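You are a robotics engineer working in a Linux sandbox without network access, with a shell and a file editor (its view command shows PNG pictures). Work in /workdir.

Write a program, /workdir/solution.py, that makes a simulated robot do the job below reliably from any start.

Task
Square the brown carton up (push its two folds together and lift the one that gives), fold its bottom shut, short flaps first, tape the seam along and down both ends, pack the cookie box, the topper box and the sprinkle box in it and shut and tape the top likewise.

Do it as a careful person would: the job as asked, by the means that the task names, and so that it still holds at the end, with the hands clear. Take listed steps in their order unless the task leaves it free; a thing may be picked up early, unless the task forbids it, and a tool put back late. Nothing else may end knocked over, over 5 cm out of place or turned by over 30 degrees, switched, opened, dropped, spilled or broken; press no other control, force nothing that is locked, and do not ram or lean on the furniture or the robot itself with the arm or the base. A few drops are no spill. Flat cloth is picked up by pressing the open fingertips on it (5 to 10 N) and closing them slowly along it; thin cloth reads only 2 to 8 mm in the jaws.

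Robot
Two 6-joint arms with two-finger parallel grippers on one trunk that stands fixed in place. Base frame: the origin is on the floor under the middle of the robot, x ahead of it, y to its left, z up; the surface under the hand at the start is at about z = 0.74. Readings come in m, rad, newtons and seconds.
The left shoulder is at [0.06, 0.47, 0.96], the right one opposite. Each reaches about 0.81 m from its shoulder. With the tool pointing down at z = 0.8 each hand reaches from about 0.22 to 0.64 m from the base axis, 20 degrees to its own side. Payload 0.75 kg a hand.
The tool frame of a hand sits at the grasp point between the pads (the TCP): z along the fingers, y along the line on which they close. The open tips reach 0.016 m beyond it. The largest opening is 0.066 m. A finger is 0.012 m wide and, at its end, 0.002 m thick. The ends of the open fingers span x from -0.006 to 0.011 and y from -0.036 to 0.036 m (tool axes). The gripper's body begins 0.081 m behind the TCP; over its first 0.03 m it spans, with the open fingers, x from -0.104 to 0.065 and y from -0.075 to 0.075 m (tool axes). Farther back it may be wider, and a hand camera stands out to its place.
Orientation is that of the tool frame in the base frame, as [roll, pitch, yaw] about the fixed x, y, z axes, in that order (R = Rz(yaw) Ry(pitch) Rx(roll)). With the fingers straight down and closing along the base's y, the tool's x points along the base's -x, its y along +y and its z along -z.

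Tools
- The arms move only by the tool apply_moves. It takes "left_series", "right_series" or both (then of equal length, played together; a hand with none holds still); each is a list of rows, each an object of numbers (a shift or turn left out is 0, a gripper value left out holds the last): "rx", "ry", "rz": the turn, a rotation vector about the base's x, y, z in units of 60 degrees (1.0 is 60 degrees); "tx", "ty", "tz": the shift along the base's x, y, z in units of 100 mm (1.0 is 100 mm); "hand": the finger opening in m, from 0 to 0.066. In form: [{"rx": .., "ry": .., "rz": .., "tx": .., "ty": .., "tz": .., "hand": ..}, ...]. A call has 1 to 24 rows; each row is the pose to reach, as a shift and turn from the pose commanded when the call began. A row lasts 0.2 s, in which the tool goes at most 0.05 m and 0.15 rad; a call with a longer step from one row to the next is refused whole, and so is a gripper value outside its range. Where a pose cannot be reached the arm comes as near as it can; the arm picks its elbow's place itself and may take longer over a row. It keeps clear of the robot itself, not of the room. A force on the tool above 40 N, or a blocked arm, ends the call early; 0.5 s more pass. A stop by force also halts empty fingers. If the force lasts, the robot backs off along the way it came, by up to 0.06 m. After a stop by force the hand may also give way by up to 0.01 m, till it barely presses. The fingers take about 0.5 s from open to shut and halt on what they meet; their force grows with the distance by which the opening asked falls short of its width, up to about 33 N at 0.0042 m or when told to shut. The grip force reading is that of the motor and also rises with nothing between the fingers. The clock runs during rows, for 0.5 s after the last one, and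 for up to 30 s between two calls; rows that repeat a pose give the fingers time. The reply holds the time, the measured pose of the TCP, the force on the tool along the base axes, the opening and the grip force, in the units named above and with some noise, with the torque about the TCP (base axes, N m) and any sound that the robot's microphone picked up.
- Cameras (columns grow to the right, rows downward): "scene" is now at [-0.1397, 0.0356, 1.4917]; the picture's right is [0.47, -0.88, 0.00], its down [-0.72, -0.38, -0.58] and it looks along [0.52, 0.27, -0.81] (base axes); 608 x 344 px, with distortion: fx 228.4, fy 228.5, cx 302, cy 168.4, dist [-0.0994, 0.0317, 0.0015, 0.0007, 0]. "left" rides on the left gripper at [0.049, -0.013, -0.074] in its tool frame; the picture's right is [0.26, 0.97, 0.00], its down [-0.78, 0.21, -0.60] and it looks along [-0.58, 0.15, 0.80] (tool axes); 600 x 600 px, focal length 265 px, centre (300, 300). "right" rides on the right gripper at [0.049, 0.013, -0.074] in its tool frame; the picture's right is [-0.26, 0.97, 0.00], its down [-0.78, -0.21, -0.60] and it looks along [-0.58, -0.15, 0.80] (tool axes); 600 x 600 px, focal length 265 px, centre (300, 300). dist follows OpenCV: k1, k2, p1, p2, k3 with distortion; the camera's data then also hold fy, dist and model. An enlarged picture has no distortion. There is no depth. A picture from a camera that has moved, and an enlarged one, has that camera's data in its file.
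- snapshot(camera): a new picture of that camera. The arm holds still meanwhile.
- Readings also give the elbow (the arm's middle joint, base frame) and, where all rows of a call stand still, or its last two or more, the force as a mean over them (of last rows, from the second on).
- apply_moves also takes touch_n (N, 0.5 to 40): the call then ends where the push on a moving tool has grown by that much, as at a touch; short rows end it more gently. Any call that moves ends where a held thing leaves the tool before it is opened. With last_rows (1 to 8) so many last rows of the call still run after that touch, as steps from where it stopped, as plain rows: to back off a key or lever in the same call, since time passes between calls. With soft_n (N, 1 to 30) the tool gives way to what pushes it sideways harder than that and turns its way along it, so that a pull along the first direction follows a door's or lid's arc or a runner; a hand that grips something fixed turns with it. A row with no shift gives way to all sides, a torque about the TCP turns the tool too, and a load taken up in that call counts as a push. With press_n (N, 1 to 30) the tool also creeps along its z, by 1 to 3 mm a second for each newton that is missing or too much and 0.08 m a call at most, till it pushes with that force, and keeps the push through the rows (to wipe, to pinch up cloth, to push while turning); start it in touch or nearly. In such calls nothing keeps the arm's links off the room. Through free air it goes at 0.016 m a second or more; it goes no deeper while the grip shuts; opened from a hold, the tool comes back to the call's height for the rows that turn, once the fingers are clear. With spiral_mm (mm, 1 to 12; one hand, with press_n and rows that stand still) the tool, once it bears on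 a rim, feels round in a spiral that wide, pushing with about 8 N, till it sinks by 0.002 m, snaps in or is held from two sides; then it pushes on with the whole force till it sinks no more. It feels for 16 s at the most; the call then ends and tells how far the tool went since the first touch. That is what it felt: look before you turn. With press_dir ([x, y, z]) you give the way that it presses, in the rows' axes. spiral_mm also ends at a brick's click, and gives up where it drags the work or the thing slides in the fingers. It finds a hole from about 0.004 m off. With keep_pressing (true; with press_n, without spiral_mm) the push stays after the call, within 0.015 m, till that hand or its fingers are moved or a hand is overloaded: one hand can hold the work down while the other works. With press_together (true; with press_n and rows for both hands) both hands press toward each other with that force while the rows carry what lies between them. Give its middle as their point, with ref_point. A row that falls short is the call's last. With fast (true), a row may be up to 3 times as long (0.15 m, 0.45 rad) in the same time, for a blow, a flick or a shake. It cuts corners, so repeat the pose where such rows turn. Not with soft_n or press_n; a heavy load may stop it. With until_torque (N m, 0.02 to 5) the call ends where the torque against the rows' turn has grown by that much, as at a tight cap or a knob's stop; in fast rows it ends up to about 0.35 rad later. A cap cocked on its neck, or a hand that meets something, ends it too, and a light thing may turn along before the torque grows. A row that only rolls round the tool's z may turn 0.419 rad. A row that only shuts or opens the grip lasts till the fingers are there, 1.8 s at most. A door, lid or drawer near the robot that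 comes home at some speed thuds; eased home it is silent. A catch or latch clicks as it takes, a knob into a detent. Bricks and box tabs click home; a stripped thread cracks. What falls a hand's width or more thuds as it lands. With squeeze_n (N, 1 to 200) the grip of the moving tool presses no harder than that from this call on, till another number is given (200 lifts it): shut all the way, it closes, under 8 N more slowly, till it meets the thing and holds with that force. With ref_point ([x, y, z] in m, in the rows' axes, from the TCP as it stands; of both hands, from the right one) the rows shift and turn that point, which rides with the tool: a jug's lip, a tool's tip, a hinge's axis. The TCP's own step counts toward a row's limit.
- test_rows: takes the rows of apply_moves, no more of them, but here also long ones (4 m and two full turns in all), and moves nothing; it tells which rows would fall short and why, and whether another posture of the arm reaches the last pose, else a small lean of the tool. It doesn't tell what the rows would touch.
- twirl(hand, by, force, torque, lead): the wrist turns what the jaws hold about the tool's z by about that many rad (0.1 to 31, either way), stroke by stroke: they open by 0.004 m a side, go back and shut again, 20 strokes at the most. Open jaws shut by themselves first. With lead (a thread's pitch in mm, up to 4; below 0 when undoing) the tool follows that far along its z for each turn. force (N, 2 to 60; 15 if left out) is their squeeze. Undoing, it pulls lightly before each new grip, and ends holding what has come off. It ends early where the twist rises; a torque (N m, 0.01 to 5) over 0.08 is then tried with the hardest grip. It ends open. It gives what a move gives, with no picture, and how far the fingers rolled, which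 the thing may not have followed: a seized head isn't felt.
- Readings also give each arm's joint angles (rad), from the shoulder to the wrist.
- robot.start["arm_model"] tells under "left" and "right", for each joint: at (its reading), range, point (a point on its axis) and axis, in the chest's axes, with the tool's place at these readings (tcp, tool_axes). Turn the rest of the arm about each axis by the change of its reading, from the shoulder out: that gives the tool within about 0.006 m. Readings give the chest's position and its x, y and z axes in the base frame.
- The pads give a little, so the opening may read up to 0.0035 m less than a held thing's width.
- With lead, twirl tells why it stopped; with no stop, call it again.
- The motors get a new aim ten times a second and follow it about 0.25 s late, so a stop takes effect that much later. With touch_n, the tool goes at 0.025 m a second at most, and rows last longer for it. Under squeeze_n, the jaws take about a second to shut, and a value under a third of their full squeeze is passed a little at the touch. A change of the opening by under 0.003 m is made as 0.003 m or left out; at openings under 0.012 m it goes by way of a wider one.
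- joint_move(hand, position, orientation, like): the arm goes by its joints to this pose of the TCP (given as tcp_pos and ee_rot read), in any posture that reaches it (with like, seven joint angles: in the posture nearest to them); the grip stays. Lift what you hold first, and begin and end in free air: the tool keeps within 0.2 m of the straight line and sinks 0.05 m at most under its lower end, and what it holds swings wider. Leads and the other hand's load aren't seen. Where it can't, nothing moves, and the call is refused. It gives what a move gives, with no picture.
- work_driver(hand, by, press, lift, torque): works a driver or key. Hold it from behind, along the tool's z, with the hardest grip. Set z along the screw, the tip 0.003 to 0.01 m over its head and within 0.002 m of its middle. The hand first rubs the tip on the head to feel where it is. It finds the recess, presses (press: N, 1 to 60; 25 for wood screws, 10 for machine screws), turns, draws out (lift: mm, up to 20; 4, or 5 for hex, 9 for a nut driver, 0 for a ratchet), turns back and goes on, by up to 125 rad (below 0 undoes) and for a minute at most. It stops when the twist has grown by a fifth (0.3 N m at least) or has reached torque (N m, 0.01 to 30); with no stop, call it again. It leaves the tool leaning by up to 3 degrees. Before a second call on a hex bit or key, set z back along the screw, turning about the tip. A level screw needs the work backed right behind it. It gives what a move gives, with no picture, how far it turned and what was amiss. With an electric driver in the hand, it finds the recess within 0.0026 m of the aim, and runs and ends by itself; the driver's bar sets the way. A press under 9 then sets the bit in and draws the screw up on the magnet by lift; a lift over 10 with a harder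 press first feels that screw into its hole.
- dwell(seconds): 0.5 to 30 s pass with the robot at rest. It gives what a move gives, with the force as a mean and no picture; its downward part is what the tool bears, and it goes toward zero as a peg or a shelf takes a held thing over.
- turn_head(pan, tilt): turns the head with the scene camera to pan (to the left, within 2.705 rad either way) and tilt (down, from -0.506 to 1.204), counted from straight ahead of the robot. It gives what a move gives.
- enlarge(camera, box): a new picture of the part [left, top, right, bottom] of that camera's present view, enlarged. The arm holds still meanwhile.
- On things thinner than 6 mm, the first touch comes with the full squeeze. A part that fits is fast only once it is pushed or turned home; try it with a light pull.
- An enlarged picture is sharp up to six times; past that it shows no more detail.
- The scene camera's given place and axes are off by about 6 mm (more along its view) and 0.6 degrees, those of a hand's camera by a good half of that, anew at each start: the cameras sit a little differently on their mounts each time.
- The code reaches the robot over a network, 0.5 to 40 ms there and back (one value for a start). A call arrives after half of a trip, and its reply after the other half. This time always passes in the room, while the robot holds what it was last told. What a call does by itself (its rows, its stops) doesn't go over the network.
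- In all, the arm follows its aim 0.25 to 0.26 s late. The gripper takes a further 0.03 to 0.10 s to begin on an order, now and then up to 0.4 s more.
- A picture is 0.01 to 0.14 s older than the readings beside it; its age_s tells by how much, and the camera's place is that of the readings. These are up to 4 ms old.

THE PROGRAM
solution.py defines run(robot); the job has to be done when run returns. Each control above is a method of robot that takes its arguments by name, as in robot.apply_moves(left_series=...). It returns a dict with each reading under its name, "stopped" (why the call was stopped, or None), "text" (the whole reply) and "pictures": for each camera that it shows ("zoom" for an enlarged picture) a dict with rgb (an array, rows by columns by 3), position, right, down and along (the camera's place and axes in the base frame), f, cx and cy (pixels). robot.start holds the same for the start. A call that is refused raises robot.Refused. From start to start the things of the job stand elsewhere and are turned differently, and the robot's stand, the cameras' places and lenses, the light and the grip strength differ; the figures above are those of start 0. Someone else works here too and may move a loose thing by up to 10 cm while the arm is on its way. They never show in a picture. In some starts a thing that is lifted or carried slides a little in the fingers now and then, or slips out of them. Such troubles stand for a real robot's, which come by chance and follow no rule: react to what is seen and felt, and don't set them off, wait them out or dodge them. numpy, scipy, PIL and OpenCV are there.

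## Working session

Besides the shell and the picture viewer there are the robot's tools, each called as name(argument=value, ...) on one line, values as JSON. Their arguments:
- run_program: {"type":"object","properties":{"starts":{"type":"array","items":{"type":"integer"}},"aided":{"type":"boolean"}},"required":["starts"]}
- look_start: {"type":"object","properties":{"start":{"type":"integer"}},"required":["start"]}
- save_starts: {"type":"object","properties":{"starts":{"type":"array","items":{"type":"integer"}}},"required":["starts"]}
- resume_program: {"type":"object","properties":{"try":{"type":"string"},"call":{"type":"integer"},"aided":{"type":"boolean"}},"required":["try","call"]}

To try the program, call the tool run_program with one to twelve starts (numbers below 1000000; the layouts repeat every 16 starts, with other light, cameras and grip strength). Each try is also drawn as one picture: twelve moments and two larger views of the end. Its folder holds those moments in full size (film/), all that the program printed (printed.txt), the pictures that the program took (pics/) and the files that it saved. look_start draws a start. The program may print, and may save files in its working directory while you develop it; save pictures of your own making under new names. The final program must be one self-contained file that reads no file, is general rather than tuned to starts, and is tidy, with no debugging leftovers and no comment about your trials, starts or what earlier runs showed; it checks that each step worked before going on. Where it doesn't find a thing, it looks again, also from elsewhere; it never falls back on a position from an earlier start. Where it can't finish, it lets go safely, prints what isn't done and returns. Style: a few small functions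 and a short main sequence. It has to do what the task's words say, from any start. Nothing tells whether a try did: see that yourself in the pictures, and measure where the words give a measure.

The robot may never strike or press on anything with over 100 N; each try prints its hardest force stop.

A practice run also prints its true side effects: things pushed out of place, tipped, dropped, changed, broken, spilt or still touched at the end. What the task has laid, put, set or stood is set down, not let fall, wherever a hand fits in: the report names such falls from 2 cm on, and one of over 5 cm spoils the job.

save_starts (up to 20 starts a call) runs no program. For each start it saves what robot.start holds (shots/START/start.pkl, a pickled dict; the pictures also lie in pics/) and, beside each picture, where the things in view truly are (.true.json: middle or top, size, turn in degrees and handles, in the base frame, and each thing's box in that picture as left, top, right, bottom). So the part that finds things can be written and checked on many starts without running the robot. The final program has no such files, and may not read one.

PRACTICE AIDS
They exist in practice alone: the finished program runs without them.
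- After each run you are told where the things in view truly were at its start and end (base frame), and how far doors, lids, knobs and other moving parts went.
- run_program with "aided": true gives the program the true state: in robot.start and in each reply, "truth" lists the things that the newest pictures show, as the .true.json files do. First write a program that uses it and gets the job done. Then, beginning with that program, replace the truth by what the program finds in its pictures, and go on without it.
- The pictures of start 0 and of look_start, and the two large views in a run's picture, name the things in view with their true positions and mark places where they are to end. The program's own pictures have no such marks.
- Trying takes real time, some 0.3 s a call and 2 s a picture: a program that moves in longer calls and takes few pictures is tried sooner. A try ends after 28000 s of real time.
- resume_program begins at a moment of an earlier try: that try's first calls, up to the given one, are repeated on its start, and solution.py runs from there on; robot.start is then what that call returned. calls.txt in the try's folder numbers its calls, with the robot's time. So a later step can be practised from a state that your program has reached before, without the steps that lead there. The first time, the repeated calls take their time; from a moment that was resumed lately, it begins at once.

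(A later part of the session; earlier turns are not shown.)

run_program(starts=[11,8,10,13,1,6], aided=true)

```text
start 11: the program ran to its end; ended at 41 s after 24 calls; force stops 0; side effects: none; picture: runs/040_start11/film.png
truly, at the start (base frame, m): cookie box middle [0.619, 0.215, 0.759], turned -132.0 degrees; brown carton inside top [0.381, 0.14, 0.818], turned -90.0 degrees; topper box middle [0.625, 0.426, 0.757], turned 88.0 degrees; sprinkle box middle [0.505, -0.179, 0.758], turned 169.0 degrees; brown carton back bottom flap middle [0.337, -0.01, 0.751], turned to 0.0 degrees (shut 90.0, open 0.0); brown carton back wall middle [0.423, -0.01, 0.751], turned to 178.0 degrees (shut 90.0, open 0.0); brown carton front bottom flap middle [0.337, 0.14, 0.742], turned to 0.0 degrees (shut 90.0, open 0.0); brown carton left bottom flap middle [0.341, 0.175, 0.748], turned to 0.0 degrees (shut 90.0, open 0.0); brown carton back top flap middle [0.509, -0.01, 0.751], turned to 0.0 degrees (shut 90.0, open 0.0); brown carton left wall middle [0.423, 0.175, 0.748], turned to 2.0 degrees (shut 90.0, open 0.0); brown carton front top flap middle [0.509, 0.14, 0.742], turned to 0.0 degrees (shut 90.0, open 0.0); brown carton left top flap middle [0.505, 0.175, 0.748], turned to 0.0 degrees (shut 90.0, open 0.0); red tape gun middle [0.452, -0.321, 0.769], turned 10.0 degrees
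truly, at the end (base frame, m): brown carton middle [0.425, 0.137, 0.742], turned -90.0 degrees; cookie box middle [0.619, 0.215, 0.759], turned -132.0 degrees; brown carton inside top [0.383, 0.137, 0.818], turned -90.0 degrees; topper box middle [0.625, 0.426, 0.757], turned 88.0 degrees; sprinkle box middle [0.529, -0.177, 0.758], turned 168.0 degrees; brown carton back bottom flap middle [0.339, 0.105, 0.892], turned to 0.0 degrees (shut 90.0, open 0.0); brown carton back wall middle [0.425, 0.104, 0.892], turned to 102.5 degrees (shut 90.0, open 0.0); brown carton right bottom flap middle [0.342, 0.009, 0.816], turned to -0.0 degrees (shut 90.0, open 0.0); brown carton left bottom flap middle [0.343, 0.233, 0.817], turned to 0.0 degrees (shut 90.0, open 0.0); brown carton right wall middle [0.424, 0.009, 0.817], turned to 77.5 degrees (shut 90.0, open 0.0); brown carton left wall middle [0.426, 0.232, 0.817], turned to 77.5 degrees (shut 90.0, open 0.0); brown carton back top flap middle [0.511, 0.104, 0.892], turned to 0.0 degrees (shut 90.0, open 0.0); brown carton right top flap middle [0.507, 0.008, 0.816], turned to -0.0 degrees (shut 90.0, open 0.0); brown carton front bottom flap middle [0.339, 0.137, 0.742], turned to 0.1 degrees (shut 90.0, open 0.0); brown carton left top flap middle [0.508, 0.232, 0.817], turned to 0.0 degrees (shut 90.0, open 0.0)
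truly, parts that move: brown carton back bottom flap turns from 90 (shut) to 0 (open) degrees: 0 at the start, 0 to 0 on the way, 0 at the end; brown carton back wall turns from 90 (shut) to 0 (open) degrees: 178 at the start, 45 to 178 on the way, 102.5 at the end; brown carton front bottom flap turns from 90 (shut) to 0 (open) degrees: 0 at the start, 0 to 0.1 on the way, 0.1 at the end; brown carton left bottom flap turns from 90 (shut) to 0 (open) degrees: 0 at the start, 0 to 0 on the way, 0 at the end; brown carton back top flap turns from 90 (shut) to 0 (open) degrees: 0 at the start, 0 to 0 on the way, 0 at the end; brown carton left wall turns from 90 (shut) to 0 (open) degrees: 2 at the start, 2 to 135 on the way, 77.5 at the end; brown carton front top flap turns from 90 (shut) to 0 (open) degrees: 0 at the start, 0 to 0.1 on the way, 0.1 at the end; brown carton left top flap turns from 90 (shut) to 0 (open) degrees: 0 at the start, 0 to 0 on the way, 0 at the end
== survey call 0 t=0 rt=0
   table coo[619 215]-132 top[625 426]88 spr[ 505 -179]169 gun[ 452 -321]10 fla[422  65]0
== lay_out call 4 t=4 rt=6
   table coo[619 215]-132 top[625 426]88 spr[ 529 -177]168 gun[ 452 -321]10 fla[422  65]0
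== square call 10 t=13 rt=19
[14 22s] opened 25: Bw153 lw27 c=[424 79 752] y-90 t90 l[-4 -3 -2]w0 r[-4 -2 -6]w0 
[15 26s] opened 95: Bw86 lw94 c=[425 147 821] y-89 t90 l[-3 -5 1]w0 r[-7 1 -6]w0 
[18 32s] overbent: Bw45 lw135 c=[426 200 812] y-90 t90 l[0 -1 1]w0 r[-9 1 -13]w0 
== stand call 21 t=38 rt=71
[22 38s] tube: Bw102 lw78 c=[426 179 921] y-90 t90 
  !! 23 stopped in row 15 (left hand): the arm was blocked (upper arm on something outside); the commanded pose is now the measu {'the left upper arm leant on something, up to 43 N': '', 'hardest press of base, trunk or arm so far': '39 N'}
FAILED stand Trouble('stopped in row 15 (left hand): the arm was blocked (upper arm on something outside); the commanded pose is now the measured one') ['stand_up:467', 'both:249', 'move:239', 'call:30']
[23 41s] fail: Bw102 lw78 rw78 c=[425 118 816] y-91 t90 l[0 0 0]w66 r[0 0 0]w66

start 8: the program ran to its end; ended at 16 s after 13 calls; force stops 1, the hardest at 52 N; side effects: cookie box is still touched; picture: runs/040_start8/film.png
truly, at the start (base frame, m): brown carton middle [0.423, 0.14, 0.742], turned -90.0 degrees; cookie box middle [0.437, 0.342, 0.759], turned 0.0 degrees; brown carton inside top [0.381, 0.14, 0.818], turned -90.0 degrees; topper box middle [0.613, 0.227, 0.757], turned -118.0 degrees; sprinkle box middle [0.621, -0.114, 0.758], turned -77.0 degrees; brown carton back bottom flap middle [0.337, -0.01, 0.751], turned to 0.0 degrees (shut 90.0, open 0.0); brown carton back wall middle [0.423, -0.01, 0.751], turned to 178.0 degrees (shut 90.0, open 0.0); brown carton front bottom flap middle [0.337, 0.14, 0.742], turned to 0.0 degrees (shut 90.0, open 0.0); brown carton back top flap middle [0.509, -0.01, 0.751], turned to 0.0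 degrees (shut 90.0, open 0.0); brown carton left bottom flap middle [0.34, 0.175, 0.748], turned to 0.0 degrees (shut 90.0, open 0.0); brown carton left wall middle [0.423, 0.175, 0.748], turned to 2.0 degrees (shut 90.0, open 0.0); brown carton left top flap middle [0.505, 0.175, 0.748], turned to 0.0 degrees (shut 90.0, open 0.0); brown carton front top flap middle [0.509, 0.14, 0.742], turned to 0.0 degrees (shut 90.0, open 0.0); red tape gun middle [0.452, -0.321, 0.769], turned 10.0 degrees
truly, at the end (base frame, m): brown carton middle [0.423, 0.14, 0.742], turned -90.0 degrees; cookie box middle [0.449, 0.407, 0.759], turned 2.0 degrees; brown carton inside top [0.381, 0.14, 0.818], turned -90.0 degrees; topper box middle [0.613, 0.227, 0.757], turned -118.0 degrees; sprinkle box middle [0.621, -0.114, 0.758], turned -77.0 degrees; brown carton right wall middle [0.423, -0.045, 0.744], turned to 2.0 degrees (shut 90.0, open 0.0); brown carton left wall middle [0.423, 0.175, 0.748], turned to 2.0 degrees (shut 90.0, open 0.0); brown carton left top flap middle [0.505, 0.175, 0.748], turned to 0.0 degrees (shut 90.0, open 0.0); brown carton right bottom flap middle [0.341, -0.045, 0.744], turned to -0.0 degrees (shut 90.0, open 0.0); brown carton back wall middle [0.423, -0.01, 0.751], turned to 178.0 degrees (shut 90.0, open 0.0); brown carton left bottom flap middle [0.34, 0.175, 0.748], turned to 0.0 degrees (shut 90.0, open 0.0); brown carton back bottom flap middle [0.337, -0.01, 0.751], turned to 0.0 degrees (shut 90.0, open 0.0); brown carton front top flap middle [0.509, 0.14, 0.742], turned to 0.0 degrees (shut 90.0, open 0.0); brown carton back top flap middle [0.509, -0.01, 0.751], turned to 0.0 degrees (shut 90.0, open 0.0); red tape gun middle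 [0.452, -0.321, 0.769], turned 10.0 degrees; brown carton front bottom flap middle [0.337, 0.14, 0.742], turned to 0.0 degrees (shut 90.0, open 0.0)
truly, parts that move: brown carton back bottom flap turns from 90 (shut) to 0 (open) degrees: 0 at the start, 0 to 0 on the way, 0 at the end; brown carton back wall turns from 90 (shut) to 0 (open) degrees: 178 at the start, 178 to 178 on the way, 178 at the end; brown carton front bottom flap turns from 90 (shut) to 0 (open) degrees: 0 at the start, 0 to 0 on the way, 0 at the end; brown carton back top flap turns from 90 (shut) to 0 (open) degrees: 0 at the start, 0 to 0 on the way, 0 at the end; brown carton left bottom flap turns from 90 (shut) to 0 (open) degrees: 0 at the start, 0 to 0 on the way, 0 at the end; brown carton left wall turns from 90 (shut) to 0 (open) degrees: 2 at the start, 2 to 2 on the way, 2 at the end; brown carton left top flap turns from 90 (shut) to 0 (open) degrees: 0 at the start, 0 to 0 on the way, 0 at the end; brown carton front top flap turns from 90 (shut) to 0 (open) degrees: 0 at the start, 0 to 0 on the way, 0 at the end
== survey call 0 t=0 rt=0
   table coo[437 342]0 top[613 227]-118 spr[ 621 -114]-77 gun[ 452 -321]10 fla[422  65]0
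== lay_out call 4 t=4 rt=6
   table coo[438 411]1 top[613 227]-118 spr[ 621 -114]-77 gun[ 452 -321]10 fla[422  65]0
== square call 10 t=12 rt=19
  !! 12 stopped in row 3 (left hand): the force on the tool passed its limit at 52 N (the readings are from after the stop); the {}
FAILED square Trouble('stopped in row 3 (left hand): the force on the tool passed its limit at 52 N (the readings are from after the stop); the commanded pose is now the measured one') ['square_up:422', 'both:249', 'move:239', 'call:30']
[12 16s] fail: Bw178 lw2 c=[423 76 710] y-90 t90 l[0 0 0]w0 r[0 0 0]w0

start 10: the program ran to its end; ended at 83 s after 48 calls; force stops 0; side effects: none; picture: runs/040_start10/film.png
truly, at the start (base frame, m): brown carton middle [0.392, 0.167, 0.742], turned 1.0 degrees; cookie box middle [0.548, 0.383, 0.759], turned -126.0 degrees; brown carton inside top [0.392, 0.125, 0.818], turned 1.0 degrees; topper box middle [0.391, 0.394, 0.757], turned -60.0 degrees; sprinkle box middle [0.55, -0.141, 0.758], turned 77.0 degrees; brown carton left bottom flap middle [0.357, 0.084, 0.748], turned to 0.0 degrees (shut 90.0, open 0.0); brown carton front bottom flap middle [0.392, 0.081, 0.742], turned to 0.1 degrees (shut 90.0, open 0.0); brown carton left wall middle [0.357, 0.167, 0.748], turned to 2.0 degrees (shut 90.0, open 0.0); brown carton left top flap middle [0.356, 0.249, 0.748], turned to 0.0 degrees (shut 90.0, open 0.0); brown carton front top flap middle [0.391, 0.253, 0.742], turned to 0.0 degrees (shut 90.0, open 0.0); brown carton back bottom flap middle [0.542, 0.082, 0.751], turned to 0.0 degrees (shut 90.0, open 0.0); brown carton back top flap middle [0.541, 0.255, 0.751], turned to 0.0 degrees (shut 90.0, open 0.0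); brown carton back wall middle [0.542, 0.168, 0.751], turned to 178.0 degrees (shut 90.0, open 0.0); red tape gun middle [0.445, -0.319, 0.769], turned 0.0 degrees
truly, at the end (base frame, m): brown carton middle [0.408, 0.107, 0.742], turned -86.0 degrees; cookie box middle [0.548, 0.383, 0.759], turned -126.0 degrees; brown carton inside top [0.366, 0.104, 0.818], turned -86.0 degrees; topper box middle [0.391, 0.443, 0.757], turned -63.0 degrees; sprinkle box middle [0.573, -0.151, 0.758], turned 95.0 degrees; brown carton back bottom flap middle [0.332, -0.048, 0.751], turned to 0.5 degrees (shut 90.0, open 0.0); brown carton left bottom flap middle [0.324, 0.137, 0.748], turned to 0.1 degrees (shut 90.0, open 0.0); brown carton front bottom flap middle [0.322, 0.101, 0.742], turned to 0.1 degrees (shut 90.0, open 0.0); brown carton left wall middle [0.406, 0.142, 0.748], turned to 2.0 degrees (shut 90.0, open 0.0); brown carton back wall middle [0.418, -0.043, 0.751], turned to 178.0 degrees (shut 90.0, open 0.0); brown carton left top flap middle [0.488, 0.148, 0.748], turned to 0.2 degrees (shut 90.0, open 0.0); brown carton front top flap middle [0.494, 0.113, 0.742], turned to 0.1 degrees (shut 90.0, open 0.0); brown carton back top flap middle [0.504, -0.037, 0.751], turned to -0.3 degrees (shut 90.0, open 0.0); red tape gun middle [0.445, -0.319, 0.769], turned 0.0 degrees
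truly, parts that move: brown carton left bottom flap turns from 90 (shut) to 0 (open) degrees: 0 at the start, 0 to 0.4 on the way, 0.1 at the end; brown carton front bottom flap turns from 90 (shut) to 0 (open) degrees: 0.1 at the start, -0.1 to 0.1 on the way, 0.1 at the end; brown carton left wall turns from 90 (shut) to 0 (open) degrees: 2 at the start, 2 to 2 on the way, 2 at the end; brown carton left top flap turns from 90 (shut) to 0 (open) degrees: 0 at the start, 0 to 0.4 on the way, 0.2 at the end; brown carton front top flap turns from 90 (shut) to 0 (open) degrees: 0 at the start, -0.1 to 0.1 on the way, 0.1 at the end; brown carton back bottom flap turns from 90 (shut) to 0 (open) degrees: 0 at the start, 0 to 0.7 on the way, 0.5 at the end; brown carton back top flap turns from 90 (shut) to 0 (open) degrees: 0 at the start, -0.4 to 0 on the way, -0.3 at the end; brown carton back wall turns from 90 (shut) to 0 (open) degrees: 178 at the start, 178 to 178 on the way, 178 at the end
== survey call 0 t=0 rt=0
   table coo[548 383]-126 top[391 394]-60 spr[ 550 -141]77 gun[ 445 -319]0 fla[466 168]91
== lay_out call 4 t=4 rt=8
   table coo[548 383]-126 top[397 430]-60 spr[ 550 -141]77 gun[ 445 -319]0 fla[466 168]91
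   table coo[548 383]-126 top[397 430]-60 spr[ 579 -132]77 gun[ 445 -319]0 fla[466 168]91
   table coo[548 383]-126 top[397 430]-60 spr[ 579 -132]77 gun[ 445 -319]0 fla[462 134]62
   table coo[548 383]-126 top[397 430]-60 spr[ 579 -132]77 gun[ 445 -319]0 fla[441  92]30
   table coo[548 383]-126 top[397 430]-60 spr[ 573 -151]95 gun[ 445 -319]0 fla[416  62]0
== square call 34 t=55 rt=96
[38 64s] opened 25: Bw178 lw2 c=[412 43 710] y-86 t90 l[7 14 -1]w0 r[8 -16 -9]w0 
[39 67s] opened 95: Bw178 lw2 c=[412 43 710] y-86 t90 l[2 2 2]w0 r[-2 -1 -4]w0 
[42 73s] overbent: Bw178 lw2 c=[412 43 710] y-86 t90 l[4 -1 4]w0 r[-2 4 8]w0 
== stand call 45 t=79 rt=127
[46 79s] tube: lw2 c=[388 85 674] y-111 t86 
  !! 47 stopped in row 13 (right hand): the arm was blocked (arm near the robot's body); the commanded pose is now the measured  {'right hand out of reach, approached as far as the arm can': "row 12 (row 12: the arm would meet the robot's body; short by 0.007 m and 0.017 rad)"}
FAILED stand Trouble("stopped in row 13 (right hand): the arm was blocked (arm near the robot's body); the commanded pose is now the measured one") ['stand_up:467', 'both:249', 'move:239', 'call:30']
[47 83s] fail: Bw178 lw2 c=[409 32 726] y-94 t78 l[0 0 0]w66 r[0 0 0]w66

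start 13: the program ran to its end; ended at 30 s after 19 calls; force stops 1, the hardest at 40 N; side effects: cookie box is still touched; picture: runs/040_start13/film.png
truly, at the start (base frame, m): brown carton middle [0.324, 0.243, 0.742], turned -80.0 degrees; cookie box middle [0.449, 0.414, 0.759], turned 170.0 degrees; brown carton inside top [0.282, 0.236, 0.818], turned -80.0 degrees; topper box middle [0.596, 0.278, 0.757], turned 12.0 degrees; sprinkle box middle [0.572, -0.066, 0.758], turned -8.0 degrees; brown carton back bottom flap middle [0.265, 0.08, 0.751], turned to 0.0 degrees (shut 90.0, open 0.0); brown carton back wall middle [0.35, 0.096, 0.751], turned to 178.0 degrees (shut 90.0, open 0.0); brown carton left top flap middle [0.399, 0.292, 0.748], turned to 0.0 degrees (shut 90.0, open 0.0); brown carton back top flap middle [0.435, 0.111, 0.751], turned to 0.0 degrees (shut 90.0, open 0.0); brown carton left wall middle [0.317, 0.278, 0.748], turned to 2.0 degrees (shut 90.0, open 0.0); brown carton left bottom flap middle [0.236, 0.263, 0.748], turned to 0.0 degrees (shut 90.0, open 0.0); brown carton front top flap middle [0.409, 0.258, 0.742], turned to 0.0 degrees (shut 90.0, open 0.0); red tape gun middle [0.412, -0.208, 0.769], turned 0.0 degrees; brown carton front bottom flap middle [0.239, 0.228, 0.742], turned to 0.0 degrees (shut 90.0, open 0.0)
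truly, at the end (base frame, m): brown carton middle [0.419, 0.242, 0.742], turned -91.0 degrees; cookie box middle [0.506, 0.515, 0.759], turned 168.0 degrees; brown carton inside top [0.377, 0.243, 0.818], turned -91.0 degrees; topper box middle [0.596, 0.278, 0.757], turned 12.0 degrees; sprinkle box middle [0.572, -0.066, 0.758], turned -8.0 degrees; brown carton right wall middle [0.415, 0.056, 0.744], turned to 2.0 degrees (shut 90.0, open 0.0); brown carton left wall middle [0.42, 0.277, 0.748], turned to 2.0 degrees (shut 90.0, open 0.0); brown carton back wall middle [0.416, 0.092, 0.751], turned to 178.0 degrees (shut 90.0, open 0.0); brown carton right bottom flap middle [0.332, 0.059, 0.744], turned to -0.1 degrees (shut 90.0, open 0.0); brown carton left top flap middle [0.503, 0.275, 0.748], turned to 0.0 degrees (shut 90.0, open 0.0); brown carton left bottom flap middle [0.338, 0.279, 0.748], turned to 0.0 degrees (shut 90.0, open 0.0); brown carton back top flap middle [0.502, 0.089, 0.751], turned to 0.0 degrees (shut 90.0, open 0.0); brown carton back bottom flap middle [0.329, 0.094, 0.751], turned to 0.5 degrees (shut 90.0, open 0.0); brown carton front top flap middle [0.506, 0.239, 0.742], turned to 0.0 degrees (shut 90.0, open 0.0); brown carton front bottom flap middle [0.333, 0.244, 0.742], turned to 0.1 degrees (shut 90.0, open 0.0); red tape gun middle [0.433, -0.232, 0.775], turned 5.0 degrees
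truly, parts that move: brown carton back bottom flap turns from 90 (shut) to 0 (open) degrees: 0 at the start, 0 to 0.6 on the way, 0.5 at the end; brown carton back wall turns from 90 (shut) to 0 (open) degrees: 178 at the start, 178 to 178 on the way, 178 at the end; brown carton left top flap turns from 90 (shut) to 0 (open) degrees: 0 at the start, 0 to 0 on the way, 0 at the end; brown carton back top flap turns from 90 (shut) to 0 (open) degrees: 0 at the start, 0 to 0 on the way, 0 at the end; brown carton left wall turns from 90 (shut) to 0 (open) degrees: 2 at the start, 2 to 2 on the way, 2 at the end; brown carton left bottom flap turns from 90 (shut) to 0 (open) degrees: 0 at the start, 0 to 0 on the way, 0 at the end; brown carton front top flap turns from 90 (shut) to 0 (open) degrees: 0 at the start, 0 to 0 on the way, 0 at the end; brown carton front bottom flap turns from 90 (shut) to 0 (open) degrees: 0 at the start, 0 to 0.1 on the way, 0.1 at the end
== survey call 0 t=0 rt=0
   table coo[449 414]170 top[596 278]12 spr[572 -66]-8 gun[ 412 -208]0 fla[336 169]10
== lay_out call 4 t=4 rt=9
   table coo[492 507]170 top[596 278]12 spr[572 -66]-8 gun[ 412 -208]0 fla[336 169]10
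   table coo[492 507]170 top[596 278]12 spr[572 -66]-8 gun[ 412 -208]0 fla[417 167]-1
== square call 16 t=25 rt=49
  !! 18 stopped in row 3 (left hand): the force on the tool passed its limit at 40 N (the readings are from after the stop); the {}
FAILED square Trouble('stopped in row 3 (left hand): the force on the tool passed its limit at 40 N (the readings are from after the stop); the commanded pose is now the measured one') ['square_up:422', 'both:249', 'move:239', 'call:30']
[18 30s] fail: Bw178 lw2 c=[418 178 710] y-92 t90 l[0 0 0]w0 r[0 0 0]w0

start 1: the program ran to its end; ended at 55 s after 34 calls; force stops 1, the hardest at 40 N; side effects: order carton right is still touched; order carton back is still touched; order carton left is still touched; picture: runs/040_start1/film.png
truly, at the start (base frame, m): brown carton middle [0.411, 0.215, 0.742], turned -117.0 degrees; cookie box middle [0.343, 0.423, 0.759], turned 58.0 degrees; brown carton inside top [0.374, 0.234, 0.818], turned -117.0 degrees; topper box middle [0.607, 0.373, 0.757], turned -74.0 degrees; sprinkle box middle [0.494, -0.097, 0.758], turned 51.0 degrees; brown carton back wall middle [0.343, 0.082, 0.751], turned to 178.0 degrees (shut 90.0, open 0.0); brown carton back bottom flap middle [0.266, 0.121, 0.751], turned to 0.0 degrees (shut 90.0, open 0.0); brown carton back top flap middle [0.42, 0.042, 0.751], turned to 0.0 degrees (shut 90.0, open 0.0); brown carton front bottom flap middle [0.334, 0.254, 0.742], turned to 0.0 degrees (shut 90.0, open 0.0); brown carton front top flap middle [0.488, 0.176, 0.742], turned to 0.0 degrees (shut 90.0, open 0.0); brown carton left wall middle [0.427, 0.246, 0.748], turned to 2.0 degrees (shut 90.0, open 0.0); brown carton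 left bottom flap middle [0.354, 0.284, 0.748], turned to 0.0 degrees (shut 90.0, open 0.0); brown carton left top flap middle [0.5, 0.209, 0.748], turned to 0.0 degrees (shut 90.0, open 0.0); red tape gun middle [0.466, -0.264, 0.769], turned 9.0 degrees
truly, at the end (base frame, m): brown carton middle [0.412, 0.147, 0.742], turned -91.0 degrees; cookie box middle [0.326, 0.444, 0.759], turned 58.0 degrees; topper box middle [0.589, 0.374, 0.757], turned -73.0 degrees; sprinkle box middle [0.546, -0.113, 0.758], turned 51.0 degrees; brown carton left wall middle [0.414, 0.261, 0.82], turned to 91.9 degrees (shut 90.0, open 0.0); brown carton right wall middle [0.41, 0.038, 0.819], turned to 91.9 degrees (shut 90.0, open 0.0); brown carton left bottom flap middle [0.331, 0.262, 0.82], turned to 0.4 degrees (shut 90.0, open 0.0); brown carton left top flap middle [0.496, 0.26, 0.82], turned to 0.0 degrees (shut 90.0, open 0.0); brown carton right bottom flap middle [0.328, 0.039, 0.819], turned to 0.1 degrees (shut 90.0, open 0.0); brown carton back wall middle [0.412, 0.152, 0.896], turned to 88.1 degrees (shut 90.0, open 0.0); brown carton right top flap middle [0.493, 0.037, 0.818], turned to -0.0 degrees (shut 90.0, open 0.0); brown carton back bottom flap middle [0.326, 0.153, 0.896], turned to 0.0 degrees (shut 90.0, open 0.0); brown carton back top flap middle [0.498, 0.151, 0.896], turned to 0.0 degrees (shut 90.0, open 0.0); brown carton front bottom flap middle [0.326, 0.149, 0.742], turned to 0.1 degrees (shut 90.0, open 0.0); brown carton front top flap middle [0.498, 0.146, 0.742], turned to 0.1 degrees (shut 90.0, open 0.0); red tape gun middle [0.466, -0.264, 0.769], turned 9.0 degrees
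truly, parts that move: brown carton back wall turns from 90 (shut) to 0 (open) degrees: 178 at the start, 88.1 to 178 on the way, 88.1 at the end; brown carton back bottom flap turns from 90 (shut) to 0 (open) degrees: 0 at the start, 0 to 0 on the way, 0 at the end; brown carton back top flap turns from 90 (shut) to 0 (open) degrees: 0 at the start, 0 to 0 on the way, 0 at the end; brown carton front bottom flap turns from 90 (shut) to 0 (open) degrees: 0 at the start, 0 to 0.1 on the way, 0.1 at the end; brown carton front top flap turns from 90 (shut) to 0 (open) degrees: 0 at the start, 0 to 0.1 on the way, 0.1 at the end; brown carton left wall turns from 90 (shut) to 0 (open) degrees: 2 at the start, 2 to 91.9 on the way, 91.9 at the end; brown carton left bottom flap turns from 90 (shut) to 0 (open) degrees: 0 at the start, 0 to 0.4 on the way, 0.4 at the end; brown carton left top flap turns from 90 (shut) to 0 (open) degrees: 0 at the start, 0 to 0 on the way, 0 at the end
== survey call 0 t=0 rt=0
   table coo[343 423]58 top[607 373]-74 spr[494 -97]51 gun[ 466 -264]9 fla[377 148]-27
== lay_out call 4 t=4 rt=7
   table coo[326 444]58 top[607 373]-74 spr[494 -97]51 gun[ 466 -264]9 fla[377 148]-27
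   table coo[326 444]58 top[589 374]-73 spr[494 -97]51 gun[ 466 -264]9 fla[377 148]-27
   table coo[326 444]58 top[589 374]-73 spr[ 546 -113]51 gun[ 466 -264]9 fla[377 148]-27
   table coo[326 444]58 top[589 374]-73 spr[ 546 -113]51 gun[ 466 -264]9 fla[409 120]-1
== square call 28 t=42 rt=75
[32 52s] opened 25: Bw153 lw27 c=[410 133 752] y-90 t90 l[1 -2 1]w0 r[-7 0 -6]w0 
  !! 33 stopped in row 14 (left hand): the force on the tool passed its limit at 40 N (the readings are from after the stop); th {}
FAILED square Trouble('stopped in row 14 (left hand): the force on the tool passed its limit at 40 N (the readings are from after the stop); the commanded pose is now the measured one') ['square_up:439', 'both:249', 'move:239', 'call:30']
[33 55s] fail: Bw88 lw92 c=[412 150 820] y-91 t90 l[0 0 0]w0 r[0 0 0]w0

start 6: the program ran to its end; ended at 52 s after 30 calls; force stops 0; side effects: none; picture: runs/040_start6/film.png
truly, at the start (base frame, m): cookie box middle [0.72, 0.322, 0.759], turned -143.0 degrees; brown carton inside top [0.422, 0.075, 0.818], turned -98.0 degrees; topper box middle [0.686, 0.15, 0.757], turned 50.0 degrees; sprinkle box middle [0.633, -0.189, 0.758], turned 139.0 degrees; brown carton back bottom flap middle [0.358, -0.067, 0.751], turned to 0.0 degrees (shut 90.0, open 0.0); brown carton back wall middle [0.443, -0.079, 0.751], turned to 178.0 degrees (shut 90.0, open 0.0); brown carton front bottom flap middle [0.378, 0.081, 0.742], turned to 0.0 degrees (shut 90.0, open 0.0); brown carton left bottom flap middle [0.387, 0.115, 0.748], turned to 0.0 degrees (shut 90.0, open 0.0); brown carton back top flap middle [0.529, -0.091, 0.751], turned to 0.0 degrees (shut 90.0, open 0.0); brown carton left wall middle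 [0.468, 0.104, 0.748], turned to 2.0 degrees (shut 90.0, open 0.0); brown carton front top flap middle [0.549, 0.058, 0.742], turned to 0.0 degrees (shut 90.0, open 0.0); brown carton left top flap middle [0.55, 0.093, 0.748], turned to 0.0 degrees (shut 90.0, open 0.0); red tape gun middle [0.532, -0.335, 0.769], turned 8.0 degrees
truly, at the end (base frame, m): brown carton middle [0.385, 0.137, 0.742], turned -81.0 degrees; cookie box middle [0.723, 0.427, 0.759], turned -143.0 degrees; brown carton inside top [0.343, 0.13, 0.818], turned -81.0 degrees; topper box middle [0.686, 0.15, 0.757], turned 50.0 degrees; sprinkle box middle [0.633, -0.189, 0.758], turned 139.0 degrees; brown carton back bottom flap middle [0.306, 0.086, 0.89], turned to 0.5 degrees (shut 90.0, open 0.0); brown carton right bottom flap middle [0.325, -0.005, 0.816], turned to -0.1 degrees (shut 90.0, open 0.0); brown carton left bottom flap middle [0.288, 0.215, 0.817], turned to 0.4 degrees (shut 90.0, open 0.0); brown carton back wall middle [0.391, 0.1, 0.891], turned to 104.5 degrees (shut 90.0, open 0.0); brown carton left wall middle [0.369, 0.229, 0.817], turned to 75.5 degrees (shut 90.0, open 0.0); brown carton right wall middle [0.406, 0.009, 0.816], turned to 75.5 degrees (shut 90.0, open 0.0); brown carton left top flap middle [0.451, 0.243, 0.817], turned to 0.0 degrees (shut 90.0, open 0.0); brown carton back top flap middle [0.476, 0.115, 0.891], turned to 0.0 degrees (shut 90.0, open 0.0); brown carton right top flap middle [0.487, 0.022, 0.816], turned to -0.0 degrees (shut 90.0, open 0.0); brown carton front bottom flap middle [0.299, 0.123, 0.743], turned to 1.3 degrees (shut 90.0, open 0.0); brown carton front top flap middle [0.47, 0.151, 0.742], turned to 0.7 degrees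 (shut 90.0, open 0.0)
truly, parts that move: brown carton back bottom flap turns from 90 (shut) to 0 (open) degrees: 0 at the start, 0 to 0.5 on the way, 0.5 at the end; brown carton back wall turns from 90 (shut) to 0 (open) degrees: 178 at the start, 45 to 178 on the way, 104.5 at the end; brown carton front bottom flap turns from 90 (shut) to 0 (open) degrees: 0 at the start, 0 to 1.5 on the way, 1.3 at the end; brown carton left bottom flap turns from 90 (shut) to 0 (open) degrees: 0 at the start, 0 to 0.4 on the way, 0.4 at the end; brown carton back top flap turns from 90 (shut) to 0 (open) degrees: 0 at the start, 0 to 0 on the way, 0 at the end; brown carton left wall turns from 90 (shut) to 0 (open) degrees: 2 at the start, 2 to 135 on the way, 75.5 at the end; brown carton front top flap turns from 90 (shut) to 0 (open) degrees: 0 at the start, 0 to 0.7 on the way, 0.7 at the end; brown carton left top flap turns from 90 (shut) to 0 (open) degrees: 0 at the start, 0 to 0 on the way, 0 at the end
== survey call 0 t=0 rt=0
   table coo[720 322]-143 top[686 150]50 spr[ 633 -189]139 gun[ 532 -335]8 fla[453  -5]-8
== lay_out call 4 t=4 rt=6
   table coo[723 427]-143 top[686 150]50 spr[ 633 -189]139 gun[ 532 -335]8 fla[453  -5]-8
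   table coo[723 427]-143 top[686 150]50 spr[ 633 -189]139 gun[ 532 -335]8 fla[414  69]0
== square call 16 t=25 rt=43
[20 34s] opened 25: Bw152 lw28 c=[419 80 752] y-89 t90 l[-4 -1 0]w0 r[-8 1 -5]w0 
[21 37s] opened 95: Bw87 lw93 c=[417 146 823] y-89 t90 l[-5 -5 2]w0 r[-9 7 0]w0 
[24 43s] overbent: Bw45 lw135 c=[409 204 812] y-86 t89 l[1 -1 2]w0 r[-6 5 -1]w0 
== stand call 27 t=49 rt=87
[28 49s] tube: Bw104 lw76 c=[379 175 921] y-80 t90 
  !! 29 stopped in row 11 (left hand): the arm was blocked; the commanded pose is now the measured one {'the left upper arm leant on something, up to 15 N': ''}
FAILED stand Trouble('stopped in row 11 (left hand): the arm was blocked; the commanded pose is now the measured one') ['stand_up:467', 'both:249', 'move:239', 'call:30']
[29 52s] fail: Bw104 fb1 lw76 rw76 c=[388 118 816] y-81 t90 l[0 0 0]w66 r[0 0 0]w66
```

```bash
cd /workdir; python - <<'E'
import pickle,numpy as np
for r,n in(('040_start11','024_fail'),('040_start6','030_fail')):
    d=pickle.load(open(f'runs/{r}/see/{n}.pkl','rb'))['read']; print(d['left_elbow'],d['left_tcp_pos'],d['left_joint angles'])
E
ls runs/040_start11 runs/040_start11/film
```

```text
[-0.0069, 0.573, 1.2401] [0.2682, 0.3301, 1.0574] [0.993, -0.609, 0.0, 2.238, -0.543, 1.248, 1.159]
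[0.0121, 0.57, 1.2449] [0.2215, 0.3231, 1.0646] [1.121, -0.569, 0.0, 2.135, -0.421, 1.506, 1.248]
runs/040_start11:
calls.txt
film
film.png
main_used.py
pics
printed.txt
see
solution.py
st

runs/040_start11/film:
00_0s.png
01_4s.png
02_4s.png
03_9s.png
04_16s.png
05_22s.png
06_22s.png
07_29s.png
08_34s.png
09_41s.png
10_41s.png
11_41s.png
```

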